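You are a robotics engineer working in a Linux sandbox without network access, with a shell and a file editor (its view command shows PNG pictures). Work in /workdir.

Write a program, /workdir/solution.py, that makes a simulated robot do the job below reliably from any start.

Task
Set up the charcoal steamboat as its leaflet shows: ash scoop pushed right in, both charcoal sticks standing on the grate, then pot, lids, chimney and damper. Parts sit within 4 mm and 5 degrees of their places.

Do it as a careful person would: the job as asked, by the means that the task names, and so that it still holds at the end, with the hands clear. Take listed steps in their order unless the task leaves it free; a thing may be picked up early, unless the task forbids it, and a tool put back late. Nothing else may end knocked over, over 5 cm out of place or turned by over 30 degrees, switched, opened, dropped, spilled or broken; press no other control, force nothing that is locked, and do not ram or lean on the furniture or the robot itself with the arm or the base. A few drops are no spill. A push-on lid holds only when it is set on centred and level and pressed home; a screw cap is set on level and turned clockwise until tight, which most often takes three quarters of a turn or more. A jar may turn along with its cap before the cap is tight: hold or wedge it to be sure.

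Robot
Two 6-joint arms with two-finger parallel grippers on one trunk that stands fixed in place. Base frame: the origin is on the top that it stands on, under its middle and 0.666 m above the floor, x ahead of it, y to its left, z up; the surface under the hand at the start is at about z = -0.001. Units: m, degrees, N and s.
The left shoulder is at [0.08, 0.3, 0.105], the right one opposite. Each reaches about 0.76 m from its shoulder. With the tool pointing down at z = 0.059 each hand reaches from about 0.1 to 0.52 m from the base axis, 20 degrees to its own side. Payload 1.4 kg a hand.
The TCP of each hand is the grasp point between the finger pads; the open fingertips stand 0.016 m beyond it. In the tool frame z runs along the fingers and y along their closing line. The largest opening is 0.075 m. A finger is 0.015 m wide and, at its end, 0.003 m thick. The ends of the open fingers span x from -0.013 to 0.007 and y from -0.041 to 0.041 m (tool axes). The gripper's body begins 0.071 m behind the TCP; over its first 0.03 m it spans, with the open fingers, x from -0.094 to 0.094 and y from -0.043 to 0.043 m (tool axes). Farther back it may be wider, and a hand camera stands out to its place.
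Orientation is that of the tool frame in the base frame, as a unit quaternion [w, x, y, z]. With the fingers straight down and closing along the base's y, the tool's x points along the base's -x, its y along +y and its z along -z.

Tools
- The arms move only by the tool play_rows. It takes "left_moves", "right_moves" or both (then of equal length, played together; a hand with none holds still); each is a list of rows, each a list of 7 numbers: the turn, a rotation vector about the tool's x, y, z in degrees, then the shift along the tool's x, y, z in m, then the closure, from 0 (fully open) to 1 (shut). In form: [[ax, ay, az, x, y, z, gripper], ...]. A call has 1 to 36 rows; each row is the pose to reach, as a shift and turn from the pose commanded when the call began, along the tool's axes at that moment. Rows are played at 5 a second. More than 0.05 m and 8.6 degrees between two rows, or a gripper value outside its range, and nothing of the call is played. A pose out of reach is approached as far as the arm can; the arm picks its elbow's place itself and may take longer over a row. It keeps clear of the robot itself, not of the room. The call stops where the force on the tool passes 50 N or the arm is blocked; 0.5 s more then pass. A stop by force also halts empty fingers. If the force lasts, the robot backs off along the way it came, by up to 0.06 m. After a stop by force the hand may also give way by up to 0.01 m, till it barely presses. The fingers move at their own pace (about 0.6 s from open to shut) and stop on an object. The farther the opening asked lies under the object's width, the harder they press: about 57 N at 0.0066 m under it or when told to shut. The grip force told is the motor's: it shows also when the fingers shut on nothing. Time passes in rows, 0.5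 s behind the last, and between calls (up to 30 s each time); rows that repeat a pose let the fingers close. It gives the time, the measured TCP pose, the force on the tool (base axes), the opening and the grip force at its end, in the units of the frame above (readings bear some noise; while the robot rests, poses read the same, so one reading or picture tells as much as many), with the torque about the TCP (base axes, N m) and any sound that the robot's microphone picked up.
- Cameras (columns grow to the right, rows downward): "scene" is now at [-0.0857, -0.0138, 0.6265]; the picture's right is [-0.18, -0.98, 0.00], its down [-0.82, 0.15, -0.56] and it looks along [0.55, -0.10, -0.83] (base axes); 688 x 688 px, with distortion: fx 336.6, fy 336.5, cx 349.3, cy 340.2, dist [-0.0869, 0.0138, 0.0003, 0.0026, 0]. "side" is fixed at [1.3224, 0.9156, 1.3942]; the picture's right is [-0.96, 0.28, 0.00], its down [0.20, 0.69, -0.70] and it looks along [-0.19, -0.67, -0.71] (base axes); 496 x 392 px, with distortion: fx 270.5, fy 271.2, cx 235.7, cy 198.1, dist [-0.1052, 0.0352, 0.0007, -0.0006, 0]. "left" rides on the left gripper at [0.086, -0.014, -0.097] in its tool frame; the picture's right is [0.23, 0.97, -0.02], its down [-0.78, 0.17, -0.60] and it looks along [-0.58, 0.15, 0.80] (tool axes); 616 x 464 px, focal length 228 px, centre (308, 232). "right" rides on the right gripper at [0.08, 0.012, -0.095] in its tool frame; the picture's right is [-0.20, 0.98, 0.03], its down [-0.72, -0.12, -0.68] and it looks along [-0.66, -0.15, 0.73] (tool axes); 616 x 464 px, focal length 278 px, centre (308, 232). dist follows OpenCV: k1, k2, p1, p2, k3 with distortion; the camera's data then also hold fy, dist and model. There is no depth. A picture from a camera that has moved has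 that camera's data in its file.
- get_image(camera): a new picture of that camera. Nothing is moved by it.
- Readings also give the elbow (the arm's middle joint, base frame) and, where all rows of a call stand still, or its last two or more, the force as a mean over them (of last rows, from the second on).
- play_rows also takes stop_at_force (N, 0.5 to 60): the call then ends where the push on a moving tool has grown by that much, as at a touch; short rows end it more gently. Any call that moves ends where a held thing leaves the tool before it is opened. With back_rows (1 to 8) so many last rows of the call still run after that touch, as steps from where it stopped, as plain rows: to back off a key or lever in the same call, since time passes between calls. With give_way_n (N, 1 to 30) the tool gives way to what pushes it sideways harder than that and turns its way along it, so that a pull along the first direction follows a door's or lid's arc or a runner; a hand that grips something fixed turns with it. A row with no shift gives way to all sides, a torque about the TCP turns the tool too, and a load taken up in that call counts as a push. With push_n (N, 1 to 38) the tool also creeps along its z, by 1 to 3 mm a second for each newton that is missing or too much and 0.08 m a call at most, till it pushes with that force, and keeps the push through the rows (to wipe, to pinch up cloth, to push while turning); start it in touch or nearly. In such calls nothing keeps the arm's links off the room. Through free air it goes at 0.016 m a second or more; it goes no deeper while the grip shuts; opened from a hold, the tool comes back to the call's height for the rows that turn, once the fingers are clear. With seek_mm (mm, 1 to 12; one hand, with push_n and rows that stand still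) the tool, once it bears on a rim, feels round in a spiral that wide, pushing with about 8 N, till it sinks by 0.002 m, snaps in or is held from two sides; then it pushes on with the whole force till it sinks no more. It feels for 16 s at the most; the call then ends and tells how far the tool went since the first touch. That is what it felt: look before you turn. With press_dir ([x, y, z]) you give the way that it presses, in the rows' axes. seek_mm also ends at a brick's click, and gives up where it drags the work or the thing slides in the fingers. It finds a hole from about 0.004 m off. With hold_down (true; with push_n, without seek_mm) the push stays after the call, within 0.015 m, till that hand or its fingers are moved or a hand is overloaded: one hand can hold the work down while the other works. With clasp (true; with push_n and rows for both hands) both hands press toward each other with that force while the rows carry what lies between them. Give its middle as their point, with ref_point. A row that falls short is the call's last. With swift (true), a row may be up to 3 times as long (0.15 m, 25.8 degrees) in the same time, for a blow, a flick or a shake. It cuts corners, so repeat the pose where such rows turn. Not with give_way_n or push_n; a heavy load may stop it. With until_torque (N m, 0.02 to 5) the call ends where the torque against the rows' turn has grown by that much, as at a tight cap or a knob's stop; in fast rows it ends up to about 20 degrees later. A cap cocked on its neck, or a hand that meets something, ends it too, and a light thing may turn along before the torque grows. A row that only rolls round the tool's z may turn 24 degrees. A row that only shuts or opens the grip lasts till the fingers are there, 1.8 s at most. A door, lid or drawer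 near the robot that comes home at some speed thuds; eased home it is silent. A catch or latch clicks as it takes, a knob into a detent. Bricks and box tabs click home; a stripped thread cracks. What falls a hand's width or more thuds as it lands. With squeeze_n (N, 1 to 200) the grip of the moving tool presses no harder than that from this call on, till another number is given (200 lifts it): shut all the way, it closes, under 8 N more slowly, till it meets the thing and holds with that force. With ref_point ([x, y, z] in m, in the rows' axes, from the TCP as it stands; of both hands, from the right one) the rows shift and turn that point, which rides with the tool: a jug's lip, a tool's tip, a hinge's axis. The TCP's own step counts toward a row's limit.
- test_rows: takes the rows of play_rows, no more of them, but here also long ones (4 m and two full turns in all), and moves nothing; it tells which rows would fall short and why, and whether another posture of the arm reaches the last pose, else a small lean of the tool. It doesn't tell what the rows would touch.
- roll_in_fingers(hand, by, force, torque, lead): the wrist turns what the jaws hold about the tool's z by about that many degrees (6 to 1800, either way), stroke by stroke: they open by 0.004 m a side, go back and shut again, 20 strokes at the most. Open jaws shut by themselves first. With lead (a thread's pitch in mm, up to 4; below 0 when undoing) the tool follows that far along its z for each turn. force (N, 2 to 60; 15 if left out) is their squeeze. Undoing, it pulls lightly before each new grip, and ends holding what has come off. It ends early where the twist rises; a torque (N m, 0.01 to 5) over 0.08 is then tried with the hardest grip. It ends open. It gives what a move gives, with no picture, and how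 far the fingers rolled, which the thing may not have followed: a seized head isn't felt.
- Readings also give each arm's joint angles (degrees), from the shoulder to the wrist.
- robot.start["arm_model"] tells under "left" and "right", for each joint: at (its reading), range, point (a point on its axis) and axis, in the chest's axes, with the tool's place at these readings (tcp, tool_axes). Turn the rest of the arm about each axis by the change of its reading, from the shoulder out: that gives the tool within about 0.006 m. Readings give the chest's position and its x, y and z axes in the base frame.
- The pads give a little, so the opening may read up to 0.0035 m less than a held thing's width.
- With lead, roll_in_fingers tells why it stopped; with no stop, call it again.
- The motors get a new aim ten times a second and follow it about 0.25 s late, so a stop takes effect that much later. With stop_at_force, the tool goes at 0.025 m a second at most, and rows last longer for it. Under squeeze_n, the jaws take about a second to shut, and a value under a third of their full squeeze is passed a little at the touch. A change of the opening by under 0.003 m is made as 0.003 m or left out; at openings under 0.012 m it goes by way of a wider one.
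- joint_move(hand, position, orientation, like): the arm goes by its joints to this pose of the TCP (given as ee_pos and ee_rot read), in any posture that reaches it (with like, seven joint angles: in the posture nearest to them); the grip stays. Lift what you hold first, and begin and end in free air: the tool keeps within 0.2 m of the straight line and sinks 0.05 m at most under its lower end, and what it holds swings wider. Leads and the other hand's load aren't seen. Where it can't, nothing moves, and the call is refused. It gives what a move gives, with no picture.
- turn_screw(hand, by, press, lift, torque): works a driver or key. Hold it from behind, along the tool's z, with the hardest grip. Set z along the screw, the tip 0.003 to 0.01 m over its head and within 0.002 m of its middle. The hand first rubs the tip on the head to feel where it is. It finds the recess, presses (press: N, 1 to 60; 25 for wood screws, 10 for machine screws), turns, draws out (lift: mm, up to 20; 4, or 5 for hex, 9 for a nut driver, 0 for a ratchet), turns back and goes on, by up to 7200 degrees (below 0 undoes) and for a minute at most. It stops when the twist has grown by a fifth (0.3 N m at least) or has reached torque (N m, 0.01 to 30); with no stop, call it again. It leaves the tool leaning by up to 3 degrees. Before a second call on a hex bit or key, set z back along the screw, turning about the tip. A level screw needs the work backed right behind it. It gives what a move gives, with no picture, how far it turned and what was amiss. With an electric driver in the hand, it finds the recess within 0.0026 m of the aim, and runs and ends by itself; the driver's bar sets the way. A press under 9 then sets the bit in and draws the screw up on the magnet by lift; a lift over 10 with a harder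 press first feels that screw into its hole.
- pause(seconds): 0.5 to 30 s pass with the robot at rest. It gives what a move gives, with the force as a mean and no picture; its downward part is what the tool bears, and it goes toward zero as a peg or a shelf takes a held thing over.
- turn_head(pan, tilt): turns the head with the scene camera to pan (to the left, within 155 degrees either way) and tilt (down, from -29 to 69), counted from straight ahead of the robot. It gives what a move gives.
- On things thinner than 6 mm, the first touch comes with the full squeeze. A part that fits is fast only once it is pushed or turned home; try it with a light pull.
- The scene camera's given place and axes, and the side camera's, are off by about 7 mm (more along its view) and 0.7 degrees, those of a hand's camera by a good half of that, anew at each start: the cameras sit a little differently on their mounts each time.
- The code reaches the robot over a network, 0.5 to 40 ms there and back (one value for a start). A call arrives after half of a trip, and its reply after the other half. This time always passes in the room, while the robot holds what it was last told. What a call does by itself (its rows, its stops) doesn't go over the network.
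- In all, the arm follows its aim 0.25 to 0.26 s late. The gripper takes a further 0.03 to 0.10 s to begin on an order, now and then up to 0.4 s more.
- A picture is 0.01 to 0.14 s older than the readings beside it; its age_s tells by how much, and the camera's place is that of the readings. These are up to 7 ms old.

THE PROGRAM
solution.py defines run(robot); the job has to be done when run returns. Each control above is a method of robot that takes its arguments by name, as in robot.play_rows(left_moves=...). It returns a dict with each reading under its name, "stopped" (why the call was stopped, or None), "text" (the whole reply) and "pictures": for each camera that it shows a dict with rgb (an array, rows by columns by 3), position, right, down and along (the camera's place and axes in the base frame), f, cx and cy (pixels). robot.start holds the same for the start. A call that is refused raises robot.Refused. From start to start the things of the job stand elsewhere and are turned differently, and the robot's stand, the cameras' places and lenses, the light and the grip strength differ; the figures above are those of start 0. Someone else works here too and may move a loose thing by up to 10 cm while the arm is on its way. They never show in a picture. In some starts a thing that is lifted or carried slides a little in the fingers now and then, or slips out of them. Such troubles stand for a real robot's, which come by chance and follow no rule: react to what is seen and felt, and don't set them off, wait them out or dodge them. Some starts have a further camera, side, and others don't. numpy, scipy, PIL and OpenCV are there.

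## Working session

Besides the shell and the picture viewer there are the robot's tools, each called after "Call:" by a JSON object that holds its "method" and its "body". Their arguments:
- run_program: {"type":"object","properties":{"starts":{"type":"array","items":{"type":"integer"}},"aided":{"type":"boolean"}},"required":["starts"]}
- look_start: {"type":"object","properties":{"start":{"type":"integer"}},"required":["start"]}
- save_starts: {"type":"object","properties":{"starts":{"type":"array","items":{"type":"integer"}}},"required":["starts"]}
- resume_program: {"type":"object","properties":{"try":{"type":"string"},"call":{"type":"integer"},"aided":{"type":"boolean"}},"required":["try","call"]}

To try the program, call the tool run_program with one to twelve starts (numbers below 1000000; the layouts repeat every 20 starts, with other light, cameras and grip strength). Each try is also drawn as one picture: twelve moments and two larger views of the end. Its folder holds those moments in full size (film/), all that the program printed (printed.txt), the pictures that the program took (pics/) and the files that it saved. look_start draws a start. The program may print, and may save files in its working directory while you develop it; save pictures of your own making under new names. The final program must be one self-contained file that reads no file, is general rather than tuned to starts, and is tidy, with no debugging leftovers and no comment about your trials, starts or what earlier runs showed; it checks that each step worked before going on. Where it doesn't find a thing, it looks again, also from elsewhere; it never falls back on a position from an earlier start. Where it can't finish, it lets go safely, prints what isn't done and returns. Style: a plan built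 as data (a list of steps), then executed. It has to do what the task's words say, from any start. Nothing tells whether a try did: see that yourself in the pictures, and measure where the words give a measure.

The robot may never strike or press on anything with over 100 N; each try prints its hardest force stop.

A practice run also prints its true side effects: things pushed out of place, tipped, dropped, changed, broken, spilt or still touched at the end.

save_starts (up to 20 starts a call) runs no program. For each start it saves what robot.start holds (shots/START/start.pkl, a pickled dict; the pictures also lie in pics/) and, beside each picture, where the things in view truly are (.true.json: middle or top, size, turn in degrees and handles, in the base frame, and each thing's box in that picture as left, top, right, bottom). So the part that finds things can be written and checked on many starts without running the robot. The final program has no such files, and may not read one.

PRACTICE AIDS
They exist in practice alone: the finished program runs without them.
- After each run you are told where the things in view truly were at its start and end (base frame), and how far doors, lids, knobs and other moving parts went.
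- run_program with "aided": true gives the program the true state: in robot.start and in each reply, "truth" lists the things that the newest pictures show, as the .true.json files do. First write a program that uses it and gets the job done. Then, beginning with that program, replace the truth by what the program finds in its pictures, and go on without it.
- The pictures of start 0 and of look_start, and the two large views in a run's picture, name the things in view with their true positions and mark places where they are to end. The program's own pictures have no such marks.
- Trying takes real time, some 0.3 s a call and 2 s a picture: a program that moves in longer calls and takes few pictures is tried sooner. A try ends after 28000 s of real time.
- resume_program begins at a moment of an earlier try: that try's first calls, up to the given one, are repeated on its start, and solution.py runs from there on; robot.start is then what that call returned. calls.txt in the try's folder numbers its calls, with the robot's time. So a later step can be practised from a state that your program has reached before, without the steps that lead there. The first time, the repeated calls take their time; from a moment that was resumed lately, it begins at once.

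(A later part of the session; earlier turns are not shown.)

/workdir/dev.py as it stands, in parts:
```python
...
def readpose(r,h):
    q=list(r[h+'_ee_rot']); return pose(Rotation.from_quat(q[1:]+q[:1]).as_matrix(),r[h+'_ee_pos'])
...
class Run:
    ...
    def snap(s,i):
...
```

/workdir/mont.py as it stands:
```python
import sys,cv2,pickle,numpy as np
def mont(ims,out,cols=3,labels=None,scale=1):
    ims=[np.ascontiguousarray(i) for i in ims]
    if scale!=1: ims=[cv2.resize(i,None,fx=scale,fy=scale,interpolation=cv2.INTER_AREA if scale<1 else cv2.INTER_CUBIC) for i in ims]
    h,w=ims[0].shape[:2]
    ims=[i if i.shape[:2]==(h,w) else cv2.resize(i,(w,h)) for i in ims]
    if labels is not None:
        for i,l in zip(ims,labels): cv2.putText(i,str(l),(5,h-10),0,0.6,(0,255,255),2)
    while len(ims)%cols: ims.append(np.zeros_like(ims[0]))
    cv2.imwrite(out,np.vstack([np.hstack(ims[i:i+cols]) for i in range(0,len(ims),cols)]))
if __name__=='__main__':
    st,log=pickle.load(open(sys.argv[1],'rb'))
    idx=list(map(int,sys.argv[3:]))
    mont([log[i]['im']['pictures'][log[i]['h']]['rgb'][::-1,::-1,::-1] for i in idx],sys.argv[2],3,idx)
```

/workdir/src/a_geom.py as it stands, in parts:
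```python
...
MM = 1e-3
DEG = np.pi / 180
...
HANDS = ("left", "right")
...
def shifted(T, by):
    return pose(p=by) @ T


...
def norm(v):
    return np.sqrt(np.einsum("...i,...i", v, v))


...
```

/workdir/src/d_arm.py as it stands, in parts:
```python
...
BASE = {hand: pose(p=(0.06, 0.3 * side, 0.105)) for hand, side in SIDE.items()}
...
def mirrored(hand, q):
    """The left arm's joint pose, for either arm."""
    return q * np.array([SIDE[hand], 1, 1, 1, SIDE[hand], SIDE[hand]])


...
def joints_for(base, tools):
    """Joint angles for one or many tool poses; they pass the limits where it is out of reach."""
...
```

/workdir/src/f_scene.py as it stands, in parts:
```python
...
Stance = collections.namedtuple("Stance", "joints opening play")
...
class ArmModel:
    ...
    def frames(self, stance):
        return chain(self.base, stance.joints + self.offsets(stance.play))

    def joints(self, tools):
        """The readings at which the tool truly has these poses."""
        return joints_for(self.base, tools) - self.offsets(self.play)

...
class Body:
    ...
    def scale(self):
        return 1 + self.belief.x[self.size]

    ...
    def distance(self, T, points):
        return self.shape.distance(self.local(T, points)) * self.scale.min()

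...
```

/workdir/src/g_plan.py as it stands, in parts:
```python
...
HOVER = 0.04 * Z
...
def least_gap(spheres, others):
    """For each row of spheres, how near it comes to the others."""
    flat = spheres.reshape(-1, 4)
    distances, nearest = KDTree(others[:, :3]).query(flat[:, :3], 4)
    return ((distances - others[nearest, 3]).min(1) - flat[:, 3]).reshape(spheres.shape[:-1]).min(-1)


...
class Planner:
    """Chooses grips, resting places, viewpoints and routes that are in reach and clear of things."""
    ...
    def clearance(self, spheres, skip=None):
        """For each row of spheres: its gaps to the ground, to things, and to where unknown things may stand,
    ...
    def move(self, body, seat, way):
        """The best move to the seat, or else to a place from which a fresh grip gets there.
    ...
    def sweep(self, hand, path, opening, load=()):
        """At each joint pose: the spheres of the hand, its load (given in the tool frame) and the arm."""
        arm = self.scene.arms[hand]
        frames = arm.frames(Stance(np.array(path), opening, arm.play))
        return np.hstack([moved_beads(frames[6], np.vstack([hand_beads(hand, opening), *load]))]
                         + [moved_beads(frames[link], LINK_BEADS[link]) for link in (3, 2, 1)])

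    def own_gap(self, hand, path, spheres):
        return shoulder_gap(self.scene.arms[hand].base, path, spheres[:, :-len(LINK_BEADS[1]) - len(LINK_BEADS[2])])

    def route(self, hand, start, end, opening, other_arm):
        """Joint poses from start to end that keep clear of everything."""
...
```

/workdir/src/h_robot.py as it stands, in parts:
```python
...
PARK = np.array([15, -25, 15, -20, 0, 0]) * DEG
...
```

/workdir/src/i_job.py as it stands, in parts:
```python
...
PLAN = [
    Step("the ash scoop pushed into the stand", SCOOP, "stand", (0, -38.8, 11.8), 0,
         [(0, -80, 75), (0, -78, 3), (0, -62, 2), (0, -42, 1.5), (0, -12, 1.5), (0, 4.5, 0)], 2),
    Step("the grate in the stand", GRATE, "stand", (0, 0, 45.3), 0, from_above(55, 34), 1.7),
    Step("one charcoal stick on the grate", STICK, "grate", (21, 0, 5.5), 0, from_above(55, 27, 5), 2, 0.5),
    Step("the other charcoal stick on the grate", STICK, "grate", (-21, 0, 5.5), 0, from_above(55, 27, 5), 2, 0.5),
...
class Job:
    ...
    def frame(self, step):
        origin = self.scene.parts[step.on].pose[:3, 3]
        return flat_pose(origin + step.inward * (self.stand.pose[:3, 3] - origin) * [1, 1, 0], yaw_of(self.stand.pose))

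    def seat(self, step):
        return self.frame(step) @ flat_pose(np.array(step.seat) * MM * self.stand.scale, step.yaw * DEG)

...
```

```bash
cd /workdir && cat src/a_geom.py src/c_parts.py src/d_arm.py; cat build.py ed.py tail.py ev.py
```

```text
import collections
import contextlib
import copy
import functools
import heapq
import itertools

import cv2
import numpy as np
from scipy.spatial import ConvexHull, KDTree
from scipy.spatial.transform import Rotation

MM = 1e-3
DEG = np.pi / 180
X, Y, Z = np.eye(3)
HANDS = ("left", "right")


# ---------------------------------------------------------------- poses

def turn(vector):
    return cv2.Rodrigues(np.asarray(vector, float))[0]


def turn_vector(R):
    return Rotation.from_matrix(R).as_rotvec()


def pose(R=np.eye(3), p=(0, 0, 0)):
    T = np.eye(4)
    T[:3, :3], T[:3, 3] = R, p
    return T


def flat_pose(p, yaw=0.0):
    return pose(turn(Z * yaw), p)


def inverse(T):
    return pose(T[:3, :3].T, -T[:3, :3].T @ T[:3, 3])


def shifted(T, by):
    return pose(p=by) @ T


def nudge(twist):
    return pose(turn(twist[3:]), twist[:3])


def screws(T):
    """Columns: how a small shift along, or turn about, each axis of T moves the world's origin."""
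    R = T[:3, :3]
    return np.block([[R, np.cross(T[:3, 3], R.T).T], [np.zeros((3, 3)), R]])


def apply(T, points):
    return np.asarray(points) @ T[:3, :3].T + T[:3, 3]


def norm(v):
    return np.sqrt(np.einsum("...i,...i", v, v))


def unit(v):
    return v / np.maximum(norm(v), 1e-12)[..., None]


def wrap(angle, period=2 * np.pi):
    return (angle + period / 2) % period - period / 2


def heading(v):
    return np.arctan2(v[1], v[0])


def yaw_of(T):
    return np.arctan2(T[1, 0] - T[0, 1], T[0, 0] + T[1, 1])


def tilt_of(T):
    return np.arccos(np.clip(T[2, 2], -1, 1))


def circle(radius, z, count, at=(0, 0), span=(0, 360)):
    a = (span[0] + (np.arange(count) + 0.5) / count * (span[1] - span[0])) * DEG
    return np.c_[at[0] + radius * np.cos(a), at[1] + radius * np.sin(a), np.full(count, z)]


def corners(xs, ys, zs):
    return np.array(list(itertools.product(xs, ys, zs)), float)



# ---------------------------------------------------------------- the parts' shapes (mm, before scaling)

# Bearings count within one period of the part, as it lies when turned by `lie`.
Hold = collections.namedtuple("Hold", "centre width bearings cost lie", defaults=((0, 15), 0, np.eye(3)))
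ON_SIDE = turn(Y * 90 * DEG)


class Shape:
    """A kind of part: its solids, after how many degrees about z it looks the same (0: round),
    a spot in it and the colour by which it is found, where it can be held, other ways in which it can lie
    (with their periods), whether it is the same upside down, and the height and radius of a floor in it."""

    def __init__(self, solids, period, spot, colour, holds=(), rests=(), reversible=False, floor=None):
        self.solids, self.period, self.spot, self.colour = solids, period * DEG, np.array(spot) * MM, colour
        self.holds, self.rests = holds, [(np.eye(4), self.period)] + [(T, again * DEG) for T, again in rests]
        self.reversible, self.floor = reversible, floor
        self.points = np.unique(np.vstack([solid.edges(eye, 8 * MM)[:, :3] for solid in solids
                                           for eye in (Z, -Z, X, -X)]).round(5), axis=0)
        self.low, self.high = self.points.min(0), self.points.max(0)
        self.middle = (self.low + self.high) / 2
        self.radius = norm(self.points - self.middle).max() + 4 * MM
        self.sparse = self.points[np.unique((self.points * 5 / self.radius).round(), axis=0, return_index=True)[1]]

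    def cast(self, eye, rays):
        depth, material = np.full(len(rays), np.inf), np.full(len(rays), ANY)
        near = np.flatnonzero(norm(np.cross(unit(rays), eye - self.middle)) < self.radius)
        for solid in self.solids if len(near) else ():
            t, met = solid.cast(eye, rays[near])
            first = t < depth[near]
            depth[near[first]], material[near[first]] = t[first], met[first]
        return depth, material

    def distance(self, points):
        gap = norm(np.maximum(np.maximum(self.low - points, points - self.high), 0))
        near = gap < 0.05
        if near.any():
            gap[near] = np.min([solid.distance(points[near]) for solid in self.solids], axis=0)
        return gap


def knob(z, at=(0, 0)):
    outline = (0, 0), (5.5, 0), (5.5, 4), (10.4, 8.7), (10.4, 20.3), (8, 23), (0, 23)
    return Lathe([(r, z + up, WOOD) for r, up in outline], at)


def of(material, *outline):
    return [(r, z, material) for r, z in outline]


BOARD = Shape([Hull(corners((-355, 355), (-160, 160), (-11.3, 0)), GREEN)], 180, (0, 0, 0), GREEN)
STAND = Shape(
    [Lathe(of(BRASS, (0, 0), (82, 0), (84.7, 2), (84.7, 9.1), (82, 11.8), (50.1, 11.8), (50.1, 72.2), (48.2, 74.3),
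              (45.3, 74.3), (45.3, 44.7), (34.8, 44.7), (34.8, 38), (45, 38), (45, 11.8), (0, 11.8))),
     Marks([[(x, -45.2, 12), (x, -45.2, 34)] for x in (-21.8, 21.8)]),
     Hull(corners((-23, 23), (22.2, 24.9), (11, 23.3)), BRASS)]
    + [Hull(corners((21.5 * s, 23.3 * s), (-38, 22.2), (11, 19.5)), BRASS) for s in (1, -1)],
    360, (0, 0, 30), BRASS, floor=(11.8, 85))
SCOOP = Shape(
    [chamfered_box(18.8, (-12.1, 60.4), (0.4, 17.7), 2, STEEL),
     chamfered_box(8.4, (-60.6, -40.4), (1.4, 26), 1.5, WOOD),
     Hull(corners((-3.8, 3.8), (-40.4, -12.1), (7.7, 9.2)), STEEL)],
    360, (0, -50.5, 16), WOOD, [Hold((0, -50.5, 15), 16.8, (90, 270)), Hold((0, -50.5, 20.5), 20.2, (0, 180), 0.3)])
GRATE = Shape(
    [Lathe(of(BLACK, (0, 0), (42.6, 0), (42.6, 5.5), (5.7, 5.5), (5.7, 46.3), (0, 46.3))),
     Marks([[(-x, s * y, 5.5), (x, s * y, 5.5)]
            for s in (1, -1) for x, y in ((30, 15.1), (30, 19.7), (22, 27.7), (22, 32.3))])],
    180, (0, 0, 5), BLACK, [Hold((0, 0, 29), 11.4, range(0, 180, 15))], floor=(5.5, 42))
STICK = Shape([Hull(np.vstack([circle(14.3, z, 6) for z in (0, 42.8)]), BLACK)], 60, (0, 0, 21.4), BLACK,
              [Hold((0, 0, 28), 24.8, [30]), Hold((0, 0, 31), 28.6, [0], 0.8), Hold((0, 0, 36), 28.6, [0], 2.2),
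               Hold((0, 0, 21.4), 42.8, [90], 0.5, ON_SIDE)],
              [(pose(ON_SIDE), 180)], reversible=True)
POT = Shape(
    [Lathe(of(COPPER, (0, 8.3), (52, 8.3), (52, 0), (56, 0), (56, 8.3))
           + of(BRASS, (80.2, 8.3), (94.5, 57), (102.4, 60.2), (103.1, 71), (100.5, 71))
           + of(COPPER, (100.4, 67.2), (100.4, 61.7), (91.2, 61.7), (77, 13), (46.8, 13), (46.8, 34.4), (36.6, 58),
                (42.5, 59), (43, 61.9), (34.8, 61.9))
           + of(BRASS, (22.6, 88), (27.8, 89.5), (27.8, 91.5))
           + of(COPPER, (22.9, 91.5), (22.9, 110), (19.7, 110.4), (19.5, 70), (0, 70)))]
    + [rod((s * 120.2, y, 50.5), end, 3.2, BRASS) for s in (1, -1)
       for y, end in ((19.5, (s * 120.2, -19.5, 50.5)), (19.5, (s * 92, 20.7, 47.5)), (-19.5, (s * 92, -20.7, 47.5)))],
    180, (0, 0, 60), COPPER, [Hold((0, 0, 104), 45.8, range(0, 180, 15))], floor=(13, 85))
LID = Shape([Lathe(of(COPPER, (37.4, 0), (97.3, 0), (97.3, 3.3), (37.4, 3.3)), cut=1.5), knob(3.3, (0, -63.7))],
            360, (0, -63.7, 3), COPPER, [Hold((0, -63.7, 18), 20.8, range(0, 360, 15))], floor=(3.3, 97))
CHIMNEY = Shape([Lathe(of(BRASS, (24, 0), (26.7, 0), (26.7, 24.9), (21.4, 57.3), (21.4, 70), (22.1, 71.5),
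                          (22.1, 73.5), (18.8, 73.5), (18.5, 57), (24, 24)))],
                0, (0, 0, 35), BRASS, [Hold((0, 0, 64), 43.5)], [(pose(turn(Y * 95 * DEG)), 360)])
DAMPER = Shape([Lathe(of(COPPER, (0, 0), (16, 0), (16, 9.7), (23.9, 9.7), (23.9, 11.9), (0, 11.9))), knob(12.2)],
               0, (0, 0, 26), WOOD, [Hold((0, 0, 26.7), 20.8)], [(pose(turn(Y * 123 * DEG)), 360)])


# ---------------------------------------------------------------- the arms' build

SIDE = {"left": 1, "right": -1}
BASE = {hand: pose(p=(0.06, 0.3 * side, 0.105)) for hand, side in SIDE.items()}
LINKS = np.array([[0, 0, 0], [20, 0, 0], [0, 0, 264], [245, 0, 60], [0, 0, -74], [0, 0, 0]]) * MM
AXES = np.array([Z, Y, Y, Y, X, Z])
LIMITS = np.array([[-148, -88, -88, -178, -88, -118], [148, 118, 85, -2, 88, 118]]) * DEG
DOWN = np.diag([-1.0, 1, -1])
FLANGE = pose(DOWN, (-0.044, 0, -0.1662))
FULL_OPENING = 0.075
# The mast and the arms' feet as upright rounded boxes: middle (x, y), half sides, radius, top.
POSTS = np.array([(0, 0, 0, 0, 35, 700), (0, 0, 0, 0, 55, 90)]
                 + [(60, y, *box) for y in (300, -300) for box in ((0, 0, 42, 60), (22, 85, 15, 48))]) * MM
FOOT_PLATE = np.array([0.05, 0.112])


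def other(hand):
    return HANDS[1 - HANDS.index(hand)]


def mirrored(hand, q):
    """The left arm's joint pose, for either arm."""
    return q * np.array([SIDE[hand], 1, 1, 1, SIDE[hand], SIDE[hand]])


def chain(base, q):
    """Frames of the six joints and of the tool, for one or many joint poses."""
    q = np.asarray(q)
    steps = np.tile(np.eye(4), q.shape + (1, 1))
    steps[..., :3, :3] = Rotation.from_rotvec((q[..., None] * AXES).reshape(-1, 3)).as_matrix().reshape(*q.shape, 3, 3)
    steps[..., :3, 3] = LINKS
    return np.array(list(itertools.accumulate([base, *np.moveaxis(steps, -3, 0), FLANGE], np.matmul))[1:])


def joints_for(base, tools):
    """Joint angles for one or many tool poses; they pass the limits where it is out of reach."""
    W = inverse(base) @ tools @ inverse(FLANGE)
    swing = np.arctan2(W[..., 1, 3], W[..., 0, 3])
    c, s = np.cos(swing)[..., None], np.sin(swing)[..., None]
    out, across, up = c * W[..., 0, :] + s * W[..., 1, :], c * W[..., 1, :] - s * W[..., 0, :], W[..., 2, :]
    pitch = np.arctan2(out[..., 2], up[..., 2])
    r = out[..., 3] - LINKS[1, 0] - LINKS[4, 2] * np.sin(pitch)
    z = up[..., 3] - LINKS[4, 2] * np.cos(pitch)
    a, b, d = norm(LINKS[2]), norm(LINKS[3]), np.hypot(r, z)
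    shoulder = np.arctan2(r, z) - np.arccos(np.clip((a * a + d * d - b * b) / (2 * a * d), -1, 1))
    elbow = np.arcsin(np.clip((a * a + b * b - d * d) / (2 * a * b), -1, 1)) + heading(LINKS[3, ::2])
    elbow -= 20 * np.maximum(d - 0.98 * (a + b), 0)
    lean, roll = -np.arcsin(np.clip(across[..., 2], -1, 1)), np.arctan2(across[..., 0], across[..., 1])
    return np.stack([swing, shoulder, elbow, pitch - shoulder - elbow, lean, roll], -1)


def slack(q):
    """Least distance of any joint from its limit."""
    return np.minimum(q - LIMITS[0], LIMITS[1] - q).min(-1)


def tool_axes(bearing, tilt):
    """Fingers closing level and pointing down, tipped toward the bearing by the tilt."""
    return turn(Z * bearing) @ turn(-Y * tilt) @ DOWN


def both_fingers(points, opening):
    """Points of one finger (y counted from its pad) on either side of the tool."""
    return [(points + Y * opening / 2) * [1, side, 1] for side in (1, -1)]


def beads(a, b, radius):
    """Spheres (x, y, z, radius) along a line given in mm."""
    count = int(norm(np.subtract(b, a)) / (1.4 * radius) + 1.99)
    return np.c_[np.linspace(a, b, count), np.full(count, radius)] * MM


FINGER_OUTLINE = np.array([(6.7, 25.2, -55.3), (6.9, 7.3, -13.1), (6.8, 2.5, 13.9), (5.8, 0, 14.4),
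                           (-6.3, -0.6, 11.2), (-50.2, 2.2, -36.9)]) * MM
FINGER_WAIST = corners((6.9, -28.4), (1, 7.3), [-13.1]) * MM
FINGER_PIECES = [np.vstack([FINGER_WAIST, corners((6.5, -6.3), (-0.5, 2.5), [14]) * MM]),
                 np.vstack([FINGER_WAIST, corners((7, -70), (3.5, 25.5), (-55, -75)) * MM])]
PALM = corners((12, -60), (-62, 62), (-60, -110)) * MM
FINGER_BEADS = np.vstack([beads((6.8 - r, y + r, z), (far + r, y + r, z), r) for z, far, y, r in (
    (14, -8, 0, 1.7), (11, -11, 0, 1.8), (7, -15, 0, 2), (2, -19, 0.2, 2.3), (-4, -24, 0.5, 2.8),
    (-11, -30, 0.8, 3.4), (-19, -37, 1, 4.6), (-29, -52, 1.5, 6.6), (-41, -78, 2, 9), (-57, -102, 2, 12))])
LINK_BEADS = {
    1: beads((0, 0, 70), (0, 0, 264), 45),
    2: np.vstack([beads((0, 0, 60), (245, 0, 60), 42)]),
    3: beads((0, 0, -30), (65, 0, -74), 34),
    6: np.vstack([beads((-44, 0, -105), (-44, 0, -170), 33), beads((-15, 0, -120), (55, 0, -115), 14)]
                 + [beads((-2, y, -76), (-85, y, -76), 15) for y in (-38, -13, 13, 38)])}


def hand_beads(hand, opening):
    fingers = np.c_[np.vstack(both_fingers(FINGER_BEADS[:, :3], opening)), np.tile(FINGER_BEADS[:, 3], 2)]
    camera = np.array([83, -16 * SIDE[hand], -106, 17]) * MM
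    return np.vstack([fingers, LINK_BEADS[6], camera])


def moved_beads(poses, spheres):
    """The spheres at one or many poses."""
    moved = np.c_[spheres[:, :3], np.ones(len(spheres))] @ np.swapaxes(poses, -1, -2)
    moved[..., 3] = spheres[:, 3]
    return moved


def post_gap(points):
    beside = norm(np.maximum(np.abs(points[..., None, :2] - POSTS[:, :2]) - POSTS[:, 2:4], 0)) - POSTS[:, 4]
    return np.maximum(beside, points[..., 2:] - POSTS[:, 5]).min(-1)


def shoulder_gap(base, q, spheres):
    """For each joint pose, how near its row of spheres comes to that arm's shoulder and upper arm."""
    x, y, z = np.moveaxis(spheres[..., :3] - base[:3, 3], -1, 0)
    c, s = np.cos(q[..., None]), np.sin(q[..., None])
    out, across = x * c[..., 0, :] + y * s[..., 0, :] - LINKS[1, 0], y * c[..., 0, :] - x * s[..., 0, :]
    along = np.clip(out * s[..., 1, :] + z * c[..., 1, :], 0, LINKS[2, 2])
    radial = np.hypot(out - along * s[..., 1, :], z - along * c[..., 1, :])
    return (np.hypot(np.maximum(radial - 0.034, 0), np.maximum(np.abs(across) - 0.035, 0)) - spheres[..., 3]).min(-1)
import glob,sys
s=''.join(open(f).read() for f in sorted(glob.glob('src/?_*.py')))
if 'final' in sys.argv: s=''.join(l for l in s.splitlines(True) if '# DEV' not in l)
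else: s+=open('tail.py').read()+f"\nMAXCALLS={sys.argv[1] if len(sys.argv)>1 else 900}\n"
open('solution.py','w').write(s); compile(s,'solution.py','exec'); print(len(s.splitlines()),'lines')
def sub(f,a,b,count=1):
    s=open(f).read(); assert a in s,(f,a[:60]); open(f,'w').write(s.replace(a,b) if count==0 else s.replace(a,b,count))
def between(f,a,b,new):
    s=open(f).read(); i=s.index(a); j=s.index(b,i+1) if b else len(s); open(f,'w').write(s[:i]+new+s[j:])
G,SO,PA,AR,VI,SC,PL,RO,JO=['src/'+n+'.py' for n in 'a_geom b_solids c_parts d_arm e_vision f_scene g_plan h_robot i_job'.split()]


# dev recorder
import copy, pickle, time, traceback
np.set_printoptions(precision=1, suppress=True, linewidth=200)
LOG, SNAPS, PICS = [], [], [0]
Shape.__deepcopy__ = lambda self, memo: self


def note(*a):
    with open("notes.txt", "a") as f:
        print(f"[{len(LOG)} {time.time() - T0:.0f}s]", *[f"{x:.1f}" if isinstance(x, float) else x for x in a], file=f)


def snapshot(scene, views, kind, body=None):
    for k, v in enumerate(views):
        if not hasattr(v, "call"):
            v.call = [i for i, l in enumerate(LOG) if l[0] == "get_image"][k - len(views)]
    SNAPS.append((kind, len(LOG), copy.deepcopy(scene), [(v.call, v.hand, dict(v.stances), v.camera) for v in views], body and body.name))
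    if kind == 1:
        sup = {b.name: [scene.support([v], b) for v in views[:2]] for b in scene.bodies}
        note("  look", len(SNAPS) - 1, *[v.hand[0] for v in views[:2]], *[n[0] + n.split()[-1][1:4] + ("*" if scene.parts.get(n) and scene.parts[n].holder else "") + ":" + "/".join(f"{s * 10:.0f}" if c > 12 else "-" for s, c in x) for n, x in sup.items() if max(c for s, c in x) > 12])


class Recorder:
    def __init__(self, robot):
        self.robot, self.start, self.Refused = robot, robot.start, robot.Refused

    def __getattr__(self, name):
        def call(**k):
            r = getattr(self.robot, name)(**k)
            s = dict(r)
            if s.get("pictures"):
                s["pictures"] = {h: dict(p, rgb=cv2.imencode(".png", np.asarray(p["rgb"], np.uint8))[1]) for h, p in s["pictures"].items()}
            LOG.append((name, k, s))
            if len(LOG) > MAXCALLS:
                raise RuntimeError("too many calls")
            return r
        return call


real_run = run


def run(robot):
    global T0
    T0 = time.time()
    try:
        real_run(Recorder(robot))
    except Exception:
        print(traceback.format_exc()[-250:]); note(traceback.format_exc())
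    print(f"{time.time() - T0:.0f} s real, {time.process_time():.0f} s cpu")
    class P(pickle.Pickler):
        def persistent_id(self, o):
            if isinstance(o, Shape):
                return next(k for k, v in globals().items() if v is o)
            if isinstance(o, type) and globals().get(o.__name__) is o:
                return o.__name__
    with open("log.pkl", "wb") as f:
        P(f).dump(({k: v for k, v in robot.start.items() if k != "pictures"}, LOG, SNAPS))
from dev import *
np.set_printoptions(precision=1)
def lasttruth(R):
    last={}
    for n,k,r in R.log:
        g=collections.defaultdict(list)
        for t in r.get('truth') or []: g[t['name'].split()[-1]].append(t)
        for name,ts in g.items():
            if len(ts)>=len(last.get(name,[])): last[name]=ts
    return last
if __name__=='__main__':
  for a in sys.argv[1:]:
    R=Run(a); L=lasttruth(R); st=L['stand'][0]; sx,sz=truescale([v[0] for v in L.values()]); S=np.array([sx,sx,sz])
    F=flat_pose(np.array(st['centre'])-Z*st['size'][2]/2,st['yaw']*DEG); sc=R.snaps[-1][2]
    print(a,f'scale {sx:.3f} {sz:.3f} est',sc.parts['pot'].scale[1:].round(3).tolist(),end=' ')
    for n,per in(('scoop',360),('grate',180),('stick',60),('pot',180),('lid',90),('chimney',0),('damper',0)):
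        for t in L[n]:
            p=apply(inverse(F),t['centre'])/S/MM; p[2]-=t['size'][2]/2/sz/MM
            print(f"{n[:4]}({p[0]:.1f},{p[1]:.1f},{p[2]:.1f}|{wrap(t['yaw']-st['yaw'],per) if per else 0:.0f},{t['tilt']:.0f})",end=' ')
    print()
```

```bash
cd /workdir && ls runs/ | tail -5; ls runs/015*; cat dev.py; grep -n "TROUBLE\|MOVE\|found\|SUSPECT" runs/015_start28/notes.txt | cut -c1-170 | head -70
```

```text
015_start30
015_start31
015_start32
015_start33
015_start34
runs/015_start26:
calls.txt
film
film.png
log.pkl
notes.txt
pics
printed.txt
solution.py

runs/015_start27:
calls.txt
film
film.png
log.pkl
notes.txt
pics
printed.txt
solution.py

runs/015_start28:
calls.txt
film
film.png
log.pkl
notes.txt
pics
printed.txt
solution.py

runs/015_start30:
calls.txt
film
film.png
log.pkl
notes.txt
pics
printed.txt
solution.py

runs/015_start31:
calls.txt
film
film.png
log.pkl
notes.txt
pics
printed.txt
solution.py

runs/015_start32:
calls.txt
film
film.png
log.pkl
notes.txt
pics
printed.txt
solution.py

runs/015_start33:
calls.txt
film
film.png
log.pkl
notes.txt
pics
printed.txt
solution.py

runs/015_start34:
calls.txt
film
film.png
log.pkl
notes.txt
pics
printed.txt
solution.py
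import os; os.environ['OMP_NUM_THREADS']=os.environ['OPENBLAS_NUM_THREADS']='1'
import glob,pickle,time,sys
for f in sorted(glob.glob('src/?_*.py')): exec(compile(open(f).read(),f,'exec'))
cv2.setNumThreads(1)
from mont import mont
np.set_printoptions(precision=2,suppress=True,linewidth=220)
TRUTH=pickle.load(open('v/truth.pkl','rb'))
def readpose(r,h):
    q=list(r[h+'_ee_rot']); return pose(Rotation.from_quat(q[1:]+q[:1]).as_matrix(),r[h+'_ee_pos'])
def campose(p): return pose(Rotation.from_matrix(np.array([p['right'],p['down'],p['along']]).T).as_matrix(),p['position'])
def loadsurvey(s):
    st,log=pickle.load(open(glob.glob(f'runs/00[67]_start{s}/log.pkl')[0],'rb'))
    M={h:inverse(readpose(st,h))@campose(st['pictures'][h]) for h in HANDS}; sc=Scene(M); views=[]
    for h,r,im in log:
        p=im['pictures'][h]; o=other(h)
        S={h:Stance(joints_for(BASE[h],campose(p)@inverse(M[h])),r[h+'_opening'],sc.belief.add(JOINT_PLAY)),o:Stance(joints_for(BASE[o],readpose(r,o)),r[o+'_opening'],sc.arms[o].play)}
        views.append(View(h,p,S,sc.arms[h].gains))
    return sc,views
def draw(sc,v,z=1):
    im=cv2.resize(np.uint8(np.clip(v.image[:,:,::-1],0,255)*np.where(v.free,1,.75)[...,None]),None,fx=z,fy=z,interpolation=cv2.INTER_CUBIC)
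    for b in sc.bodies:
        l=sc.outline(v,b)
        if not len(l.points): continue
        g=v.find_edges(*l[1:5],np.full(len(l.points),1.5))[1]
        for u,w in zip((l.pixels+.5)*z-.5,g): cv2.circle(im,tuple(np.round(u*16).astype(int)),14,(255,60,0) if w>.12 else (255,0,255),-1,cv2.LINE_AA,4)
    return im[::-1,::-1]
def truescale(tr):
    t={x['name'].split()[-1]:x for x in tr}
    return np.sum([t['pot']['size'][0],t['pot']['size'][1],t['stand']['size'][0],t['lid']['size'][0]])/(.25+.2062+.1696+.1945),np.sum([t[n]['size'][2] for n in('pot','stand','chimney','grate')])/(.11+.07415+.07317+.04677)
def compare(sc,tr):
    bs=[b for b in sc.parts.values() if b.known and not b.holder]; A=np.array([b.middle for b in bs])
    ts=[min([x for x in tr if x['name'].endswith(b.name.split()[-1])],key=lambda x:norm(x['centre']-b.middle)) for b in bs]; B=np.array([t['centre'] for t in ts])
    a,b=A[:,0]+1j*A[:,1],B[:,0]+1j*B[:,1]; w=np.ones(len(a))
    for i in range(8):
        ma,mb=np.average(a,weights=w),np.average(b,weights=w); th=np.angle((w*(b-mb)*np.conj(a-ma)).sum()); e=(a-ma)*np.exp(1j*th)+mb-b; w=1/(1+(abs(e)/.002)**2)
    dz=A[:,2]-B[:,2]; dz-=np.median(dz); out={}
    for bd,t,x,z in zip(bs,ts,e,dz):
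        out[bd.name]=(abs(x)*1000,z*1000,wrap(yaw_of(bd.pose)+th-t['yaw']*DEG,bd.shape.period)/DEG if bd.shape.period and not t['tilt'] else 0,tilt_of(bd.pose)/DEG-t['tilt'])
    return out
def restore(s):
    sc,views=loadsurvey(s); x,bs,M=pickle.load(open(f'v/S{s}.pkl','rb'))
    for h,a in sc.arms.items():
        a.mount=M[h]; own=[v for v in views if v.hand==h]; a.gains=grey_balance([v.image for v in own])
        for v in own: v.image*=a.gains
    sc.belief.x=x.copy(); sc.belief.mean=x.copy(); sc.belief.cov*=1e-3
    for n,b in [('board',sc.board),*sc.parts.items()]:
        b.assume(bs[n][1],spread(1,.1,1,.2)); b.known=bs[n][0]
    for v in views: sc.aim(v)
    return sc,views
Body.base=None; Body.suspect=False
def note(*a): pass
def snapshot(*a): pass
class Run:
    def __init__(s,name):
        s.dir=sorted(glob.glob(f'runs/*_start{name}') or glob.glob(f'runs/{name}'))[-1]
        class U(pickle.Unpickler):
            def persistent_load(u,k): return globals()[k]
        s.start,s.log,s.snaps=U(open(s.dir+'/log.pkl','rb')).load()
    def picture(s,call):
        (h,p),=s.log[call][2]['pictures'].items(); return dict(p,rgb=cv2.imdecode(p['rgb'],1))
    def snap(s,i):
        import copy
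        kind,n,sc,vs,name=s.snaps[i]; sc=pickle.loads(pickle.dumps(sc)); views=[]
        sc.board.shape=BOARD
        for k,b in sc.parts.items(): b.shape=PARTS[k]
        for call,h,st,cam in vs:
            v=View(h,s.picture(call),st,sc.arms[h].gains); v.call=call; sc.aim(v); views.append(v)
            if kind==2: v.camera=cam
        return sc,views
    def truth(s,i): return [t for call,*_ in s.snaps[i][3][-2:] for t in s.log[call][2].get('truth',[])]
def crop(sc,v,name,size=600,margin=1.3,marks=True):
    b=sc.parts[name]; u=v.project(b.points(sc.pose_in(v,b))); u=np.clip(u,0,[616,464]); c=(u.min(0)+u.max(0))/2; n=int(max(np.ptp(u,axis=0).max()*margin,40)); z=size/n
    im=cv2.warpAffine(np.uint8(np.clip(v.image[:,:,::-1]/255,0,1)**.8*255*np.where(v.free,1,.8)[...,None]),np.array([[z,0,size/2-z*c[0]],[0,z,size/2-z*c[1]]]),(size,size),flags=cv2.INTER_CUBIC)
    for b in sc.bodies if marks else ():
        l=sc.outline(v,b)
        if not len(l.points): continue
        g=v.find_edges(*l[1:5],np.full(len(l.points),1.5))[1]
        for u,w in zip((l.pixels-c)*z+size/2,g): cv2.circle(im,tuple(np.round(u*16).astype(int)),18,(255,60,0) if w>.12 else (0,255,0),-1,cv2.LINE_AA,4)
    return im[::-1,::-1]
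2:[24 57s] MOVE scoop right cost 3.5 to [312.3 -92.7  -0.4] tilt 20.0 width 17.2
19:[47 125s] MOVE scoop right cost 1.3 to [306.1  63.8  12.5] tilt 20.0 width 17.2
42:[76 204s]   SUSPECT stand 0.2 162 True
52:[87 312s]   SUSPECT pot 0.1 127 False
53:[87 313s]   SUSPECT chimney 0.2 34 False
86:[119 463s]   SUSPECT pot 0.1 138 False
89:[120 485s] TROUBLE the scoop doesn't go home
92:[124 512s]   SUSPECT grate 0.1 71 True
93:[124 513s] found stand [283.  146.6  38.8] 23.0 0.0
95:[126 527s]   SUSPECT first stick 0.1 37 True
121:[154 600s] TROUBLE the scoop doesn't go home
132:[170 642s] MOVE scoop left cost 0.7 to [298.6 109.6  12.8] tilt 20.0 width 17.2
167:[211 729s] MOVE grate left cost 0.1 to [283.6 147.8  47.5] tilt 10.0 width 11.7
188:[237 789s] MOVE second stick left cost 1.5 to [302.4 156.2  53.1] tilt 20.0 width 29.3
210:[264 854s] MOVE first stick left cost 1.6 to [262.8 138.2  52.8] tilt 20.0 width 29.3
231:[290 907s] MOVE pot left cost 0.2 to [282.9 146.7  68.6] tilt 30.0 width 46.9
255:[319 987s] MOVE second lid right cost 2.8 to [342.6  -0.1   0. ] tilt 30.0 width 21.3
280:[352 1080s] MOVE second lid left cost 0.1 to [282.9 147.  132.6] tilt 20.0 width 21.3
281:[355 1099s] TROUBLE the left arm has no clear way
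282:[356 1110s] MOVE second lid left cost 0.1 to [282.9 147.  132.6] tilt 20.0 width 21.3
283:[358 1132s] TROUBLE the left arm has no clear way
284:[358 1136s] MOVE second lid left cost 0.1 to [282.9 147.  132.6] tilt 20.0 width 21.3
285:[360 1157s] TROUBLE the left arm has no clear way
286:[360 1161s] MOVE second lid left cost 0.1 to [282.9 147.  132.6] tilt 20.0 width 21.3
287:[362 1184s] TROUBLE the left arm has no clear way
288:[362 1188s] MOVE second lid left cost 0.1 to [282.9 147.  132.6] tilt 20.0 width 21.3
289:[364 1209s] TROUBLE the left arm has no clear way
290:[364 1213s] MOVE second lid left cost 0.1 to [282.9 147.  132.6] tilt 20.0 width 21.3
291:[366 1234s] TROUBLE the left arm has no clear way
292:[366 1238s] MOVE second lid left cost 0.1 to [282.9 147.  132.6] tilt 20.0 width 21.3
293:[368 1259s] TROUBLE the left arm has no clear way
294:[368 1263s] MOVE second lid left cost 0.1 to [282.9 147.  132.6] tilt 20.0 width 21.3
295:[370 1287s] TROUBLE the left arm has no clear way
296:[370 1291s] MOVE second lid left cost 0.1 to [282.9 147.  132.6] tilt 20.0 width 21.3
297:[372 1313s] TROUBLE the left arm has no clear way
```

```bash
cd /workdir && sed -n 19,45p runs/015_start28/notes.txt | cut -c1-200; sed -n 270,284p runs/015_start28/notes.txt | cut -c1-200; cat rt.py | head -40
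```

```text
[47 125s] MOVE scoop right cost 1.3 to [306.1  63.8  12.5] tilt 20.0 width 17.2
[50 139s]   look 16 r boar:9 stan:9 pot:7 fid:4 scoo:7 chim:9 damp:6 ftic:4
[52 141s]   glide right [ -0.2   1.1 -10.6] left [ 0.5  1.1 -1.4] 0.4
[53 143s]   glide right [  0.5   1.1 -31.4] left [-0.2  0.7 -0.6] 0.5
[54 145s]   look 18 r boar:9 stan:8 fid:6 scoo:7 chim:9
[55 148s] opening 17.4 for 17.2
[56 151s]   glide right [ 0.  0. 40.] left [-0.3  0.4  2.5] 0.3
[57 152s]   look 20 r boar:9 stan:9 pot:7 fid:4 scoo*:7 chim:9
[61 171s]   look 22 l r boar:9/9 stan:10/9 pot:-/9 fid:8/9 sid:9/9 grat:-/10 scoo*:8/7 chim:9/- damp:8/- ftic:-/9
[62 179s]   glide right [  3.1  -0.5 -73.3] left [ 1.2  0.3 -1.2] 0.6
[64 181s]   look 24 l r boar:9/9 stan:9/9 pot:-/8 fid:8/9 sid:9/8 grat:-/9 scoo*:6/8 chim:9/- damp:8/-
[64 181s] line up [-2.1 -0.4  0.2] 0.5
[65 184s]   glide right [ 2.   0.4 -0.7] left [1.8 0.9 1.2] 0.5
[67 185s]   look 26 l r boar:9/9 stan:9/9 pot:-/8 fid:8/9 sid:9/9 grat:-/10 scoo*:6/7 chim:9/- damp:8/-
[67 185s] line up [-2.5 -0.9 -1.5] 0.7
[68 188s]   glide right [2.4 1.4 1.7] left [ 0.3 -1.  -0.4] 0.5
[70 189s]   look 28 l r boar:9/9 stan:9/9 pot:-/9 fid:8/9 sid:9/9 grat:-/10 scoo*:6/7 chim:9/- damp:8/-
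[70 189s] line up [-0.2  0.9  1. ] 1.0
[71 192s]   glide right [16.5  0.8 -1.6] left [ 0.1  0.2 -0.1] 0.5
[73 194s]   look 30 l r boar:9/9 stan:9/9 pot:-/9 fid:8/9 sid:9/8 grat:-/10 scoo*:5/5 chim:9/- damp:8/-
[73 195s] line up [ 0.2 -1.1  0.5] 0.7
[74 202s]   glide right [20.3  2.6 -0.6] left [ 5.8  2.6 -1.1] 1.6
[76 203s]   look 32 l r boar:9/9 stan:2/4 pot:-/8 fid:8/9 sid:9/8 grat:-/10 scoo*:5/5 chim:9/- damp:8/-
[76 204s]   SUSPECT stand 0.2 162 True
[76 205s] line up [-89.7  15.4  -0.4] 139.6
[79 284s]   glide right [189.1 -42.7  -1. ] left [-3.8  2.1 -0.6] 0.7
[81 286s]   look 34 l r boar:5/8 stan:0/0 pot:-/7 sid:9/- scoo*:0/1 chim:9/- damp:7/-
[341 1054s] line up [-1.4 -1.  -1.4] 0.7
[342 1057s]   glide right [1.3 0.8 1.2] left [0.1 0.4 0.4] 0.3
[344 1059s]   look 195 l r boar:8/8 stan:8/9 pot:9/7 fid:9/- sid*:7/8 scoo:7/4 chim:9/9 damp:-/6
[344 1059s] line up [ 0.2 -0.2 -0.8] 0.3
[345 1063s]   glide right [-0.3  0.1 -5.3] left [-0.7  0.4 -1.1] 0.2
[347 1064s]   look 197 l r boar:8/9 stan:8/9 pot:9/6 fid:9/- sid*:9/8 scoo:7/5 chim:9/9 damp:-/7
[347 1064s] sits? second lid [ 1.4 -0.6  0.2] 0.2
[348 1070s]   glide right [0. 0. 0.] left [0.2 0.6 0.1] 0.1
[350 1075s]   glide right [ 0.  0. 40.] left [-1.6 -0.3  2. ] 0.2
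[352 1076s]   look 199 l r boar:9/9 stan:8/9 pot:9/6 fid:9/- sid:9/9 scoo:7/5 chim:9/10 damp:-/7
[352 1080s] MOVE second lid left cost 0.1 to [282.9 147.  132.6] tilt 20.0 width 21.3
[355 1099s] TROUBLE the left arm has no clear way
[356 1110s] MOVE second lid left cost 0.1 to [282.9 147.  132.6] tilt 20.0 width 21.3
[358 1132s] TROUBLE the left arm has no clear way
[358 1136s] MOVE second lid left cost 0.1 to [282.9 147.  132.6] tilt 20.0 width 21.3
from dev import *
R=Run(sys.argv[1])
for i in map(int,sys.argv[2:]):
    n,k,r=R.log[i-1]
    h='left' if 'left_moves' in k else 'right'
    t=[l for l in r['text'].splitlines() if not l.split(':')[0] in r and l.strip()]
    print(i,n,len(k.get(h+'_moves',[])),'t',r.get('clock'),'F',r.get(h+'_ft_force'),'q',r.get(h+'_joint angles'),' | '.join(t)[:330])
```

```bash
cd /workdir && cat > t21.py <<'E'
from dev import *
R=Run('015_start28'); sc,views=R.snap(199)
pl=Planner(sc)
for i in range(350,360):
    n,k,r=R.log[i]
    if 'left_ee_pos' in r: print(i,n,[x for x in k if 'moves' in x],[(joints_for(BASE[h],readpose(r,h))/DEG).round() for h in HANDS])
b=sc.parts['second lid']; print(b.middle/MM)
for n,p in sc.parts.items(): print(n,p.known,p.middle/MM)
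class J(Job):
    def __init__(s): s.scene=sc; s.stand=sc.parts['stand']; s.planner=pl
j=J(); step=PLAN[5]; seat,frame=j.seat(step),j.frame(step)
way=np.array(step.way)*MM*j.stand.scale@frame[:3,:3].T
m=pl.move(b,seat,way); arm=sc.arms['left']
q=arm.joints(shifted(b.pose,HOVER)@m.grip); print('target',q/DEG)
r=R.log[358][2]; Q={h:joints_for(BASE[h],readpose(r,h)) for h in HANDS}
for qo in (Q['right'],mirrored('right',PARK)):
  oa=pl.sweep('right',[qo],.075)[0]
  for qs in (Q['left'],mirrored('left',PARK)):
    sp=pl.sweep('left',np.array([qs,q]),r['left_opening']); print(np.array(pl.clearance(sp)).T/MM,pl.own_gap('left',np.array([qs,q]),sp)/MM,least_gap(sp,oa)/MM, r['left_opening'])
    try: print(pl.route('left',qs,q,r['left_opening'],oa)/DEG)
    except Trouble as t: print(t)
E
python t21.py; grep -n "stopped" runs/015_start28/notes.txt
```

```text
352 play_rows ['right_moves'] [array([-25.,  14.,  -8., -30., -27., -95.]), array([ 79., -28.,  39., -71., -13.,  82.])]
353 play_rows ['right_moves'] [array([-25.,  14.,  -8., -30., -27., -95.]), array([ 79., -28.,  39., -71., -13.,  82.])]
354 play_rows ['right_moves'] [array([-25.,  14.,  -8., -30., -27., -95.]), array([-15., -25.,  15., -20.,  -0.,   0.])]
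355 play_rows ['left_moves'] [array([ 15., -25.,  15., -20.,  -0.,  -0.]), array([-15., -25.,  15., -20.,  -0.,   0.])]
356 play_rows ['right_moves'] [array([ 15., -25.,  15., -20.,  -0.,  -0.]), array([ 79., -28.,  40., -72., -13.,  82.])]
357 play_rows ['right_moves'] [array([ 15., -25.,  15., -20.,  -0.,  -0.]), array([-15., -25.,  15., -20.,  -0.,   1.])]
358 play_rows ['right_moves'] [array([ 15., -25.,  15., -20.,  -0.,  -0.]), array([ 79., -28.,  40., -71., -13.,  82.])]
359 play_rows ['right_moves'] [array([ 15., -25.,  15., -20.,  -0.,  -0.]), array([-15., -25.,  15., -20.,  -0.,   1.])]
[343.8  -51.32  13.76]
stand True [282.87 146.81  38.92]
pot True [282.3  146.96 125.66]
first lid True [ 378.39 -280.53   14.03]
second lid True [343.8  -51.32  13.76]
grate True [281.59 146.83  70.9 ]
scoop True [298.98 109.38  26.42]
chimney True [ 469.2  -108.32   38.41]
damper True [551.54  47.17  18.36]
first stick True [262.54 138.25  74.75]
second stick True [301.7  155.91  75.25]
target [-49.79  42.23 -32.97 -15.61 -18.06 -66.2 ]
[[115.11  51.74  31.73]
 [ 49.66  15.85  21.85]] [ 86.8 187.6] [217.    49.46] 0.0747
the left arm has no clear way
[[115.17  52.34  32.65]
 [ 49.66  15.85  21.85]] [ 87.66 187.6 ] [216.94  49.46] 0.0747
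the left arm has no clear way
[[115.11  51.74  31.73]
 [ 49.66  15.85  21.85]] [ 86.8 187.6] [462.78 177.63] 0.0747
the left arm has no clear way
[[115.17  52.34  32.65]
 [ 49.66  15.85  21.85]] [ 87.66 187.6 ] [462.88 177.63] 0.0747
the left arm has no clear way
```

```bash
cd /workdir && cat >> t21.py <<'E'
print(pl.barred)
tool=arm.frames(Stance(q,0,arm.play))[6]
for up in (0,.01,.025,.06,.1,.15):
    qq=arm.joints(shifted(tool,up*Z)); sp=pl.sweep('left',np.array([qq]),.075)
    g=pl.clearance(sp[0][:,None])[1]; k=g.argmin()
    print(up,qq/DEG,np.array(pl.clearance(sp)).T/MM,k,sp.shape,sp[0,k]/MM,[(n,round(float(p.distance(p.pose,sp[0,k:k+1,:3])[0]/MM))) for n,p in sc.parts.items() if p.distance(p.pose,sp[0,k:k+1,:3])[0]<.08])
E
python t21.py | tail -7
```

```text
{'left': array([[6.28, 6.28, 6.28, 6.28, 6.28, 6.28]]), 'right': array([[6.28, 6.28, 6.28, 6.28, 6.28, 6.28]])}
0 [-49.79  42.23 -32.97 -15.61 -18.06 -66.2 ] [[49.66 15.85 21.73]] 182 (1, 187, 4) [100.65 250.26 147.39  45.  ] [('pot', 61)]
0.01 [-49.78  42.56 -35.81 -13.09 -18.06 -66.21] [[59.66 15.57 21.26]] 182 (1, 187, 4) [100.86 250.05 147.12  45.  ] [('pot', 61)]
0.025 [-49.77  43.4  -40.7   -9.03 -18.07 -66.23] [[74.66 14.86 20.66]] 182 (1, 187, 4) [101.36 249.5  146.43  45.  ] [('pot', 60)]
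0.06 [-49.73  48.37 -62.28   7.59 -18.07 -66.27] [[98.04 10.77 19.25]] 185 (1, 187, 4) [173.93 162.79 238.62  45.  ] [('pot', 56)]
0.1 [ -49.68   53.67 -106.52   46.55  -18.08  -66.31] [[93.    7.02 18.59]] 182 (1, 187, 4) [106.86 243.3  137.03  45.  ] [('pot', 52)]
0.15 [ -49.63   49.56 -142.11   86.26  -18.08  -66.37] [[96.94  7.41 25.31]] 185 (1, 187, 4) [176.09 160.78 235.24  45.  ] [('pot', 52)]
```

```bash
cd /workdir && cat > t22.py <<'E'
import glob,re,numpy as np,collections,sys
D=collections.defaultdict(list)
for f in glob.glob('runs/01[45]_start*/notes.txt') if len(sys.argv)<2 else glob.glob(f'runs/{sys.argv[1]}_start*/notes.txt'):
    if '015_start28' in f: continue
    for l in open(f):
        if 'MOVE' in l: name=l.split('MOVE')[1].split(' cost')[0].split()[-2]
        if 'glide' in l: g=np.array(re.findall(r'\[([^\]]*)\]',l)[1].split(),float)
        if 'line up' in l:
            s=np.array(re.findall(r'\[([^\]]*)\]',l)[1].split(),float); a=float(l.split()[-1])
            D[name].append((*s,a,np.linalg.norm(g),-s@g/np.linalg.norm(g)))
np.set_printoptions(precision=1,suppress=True,linewidth=200)
for n,d in D.items():
    d=np.array(d); big=d[:,4]>6
    print(n,len(d),big.sum(),'lag',np.percentile(d[big,5],[5,50,90,97,100]),'norm big',np.percentile(np.linalg.norm(d[big,:3],axis=1),[50,90,100]),'small',np.percentile(np.linalg.norm(d[~big,:3],axis=1),[50,90,100]),'ang',np.percentile(d[:,3],[50,90,100]))
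E
python t22.py
```

```text
scoop 76 57 lag [-1.1  0.4  2.3 17.9 19.8] norm big [ 1.6  2.9 19.8] small [1.9 3.5 4.3] ang [0.7 1.4 3.3]
grate 17 12 lag [-2.7 -1.1  0.9  1.1  1.1] norm big [1.7 3.4 3.5] small [1.1 1.9 2. ] ang [0.4 0.7 0.9]
stick 91 64 lag [-3.1  0.2  2.5  4.6  8.4] norm big [1.9 5.  9.1] small [2.4 4.  6.9] ang [ 0.6  2.7 23.4]
pot 29 12 lag [-3.7 -2.4 -1.4 -1.3 -1.3] norm big [3.3 3.8 4.8] small [1.7 2.5 2.7] ang [0.6 1.1 2.8]
lid 78 41 lag [-2.1 -0.5  0.8  1.9  2.4] norm big [1.7 2.5 3. ] small [1.6 2.5 7. ] ang [0.6 1.3 4.7]
chimney 29 11 lag [-3.6 -1.1  0.7  1.4  1.8] norm big [2.4 3.7 4.3] small [1.4 2.5 2.9] ang [0.5 0.7 1.1]
damper 25 12 lag [-3.  -0.7  1.2  1.4  1.6] norm big [2.1 4.  4.5] small [1.4 2.4 3. ] ang [0.6 1.1 1.3]
```

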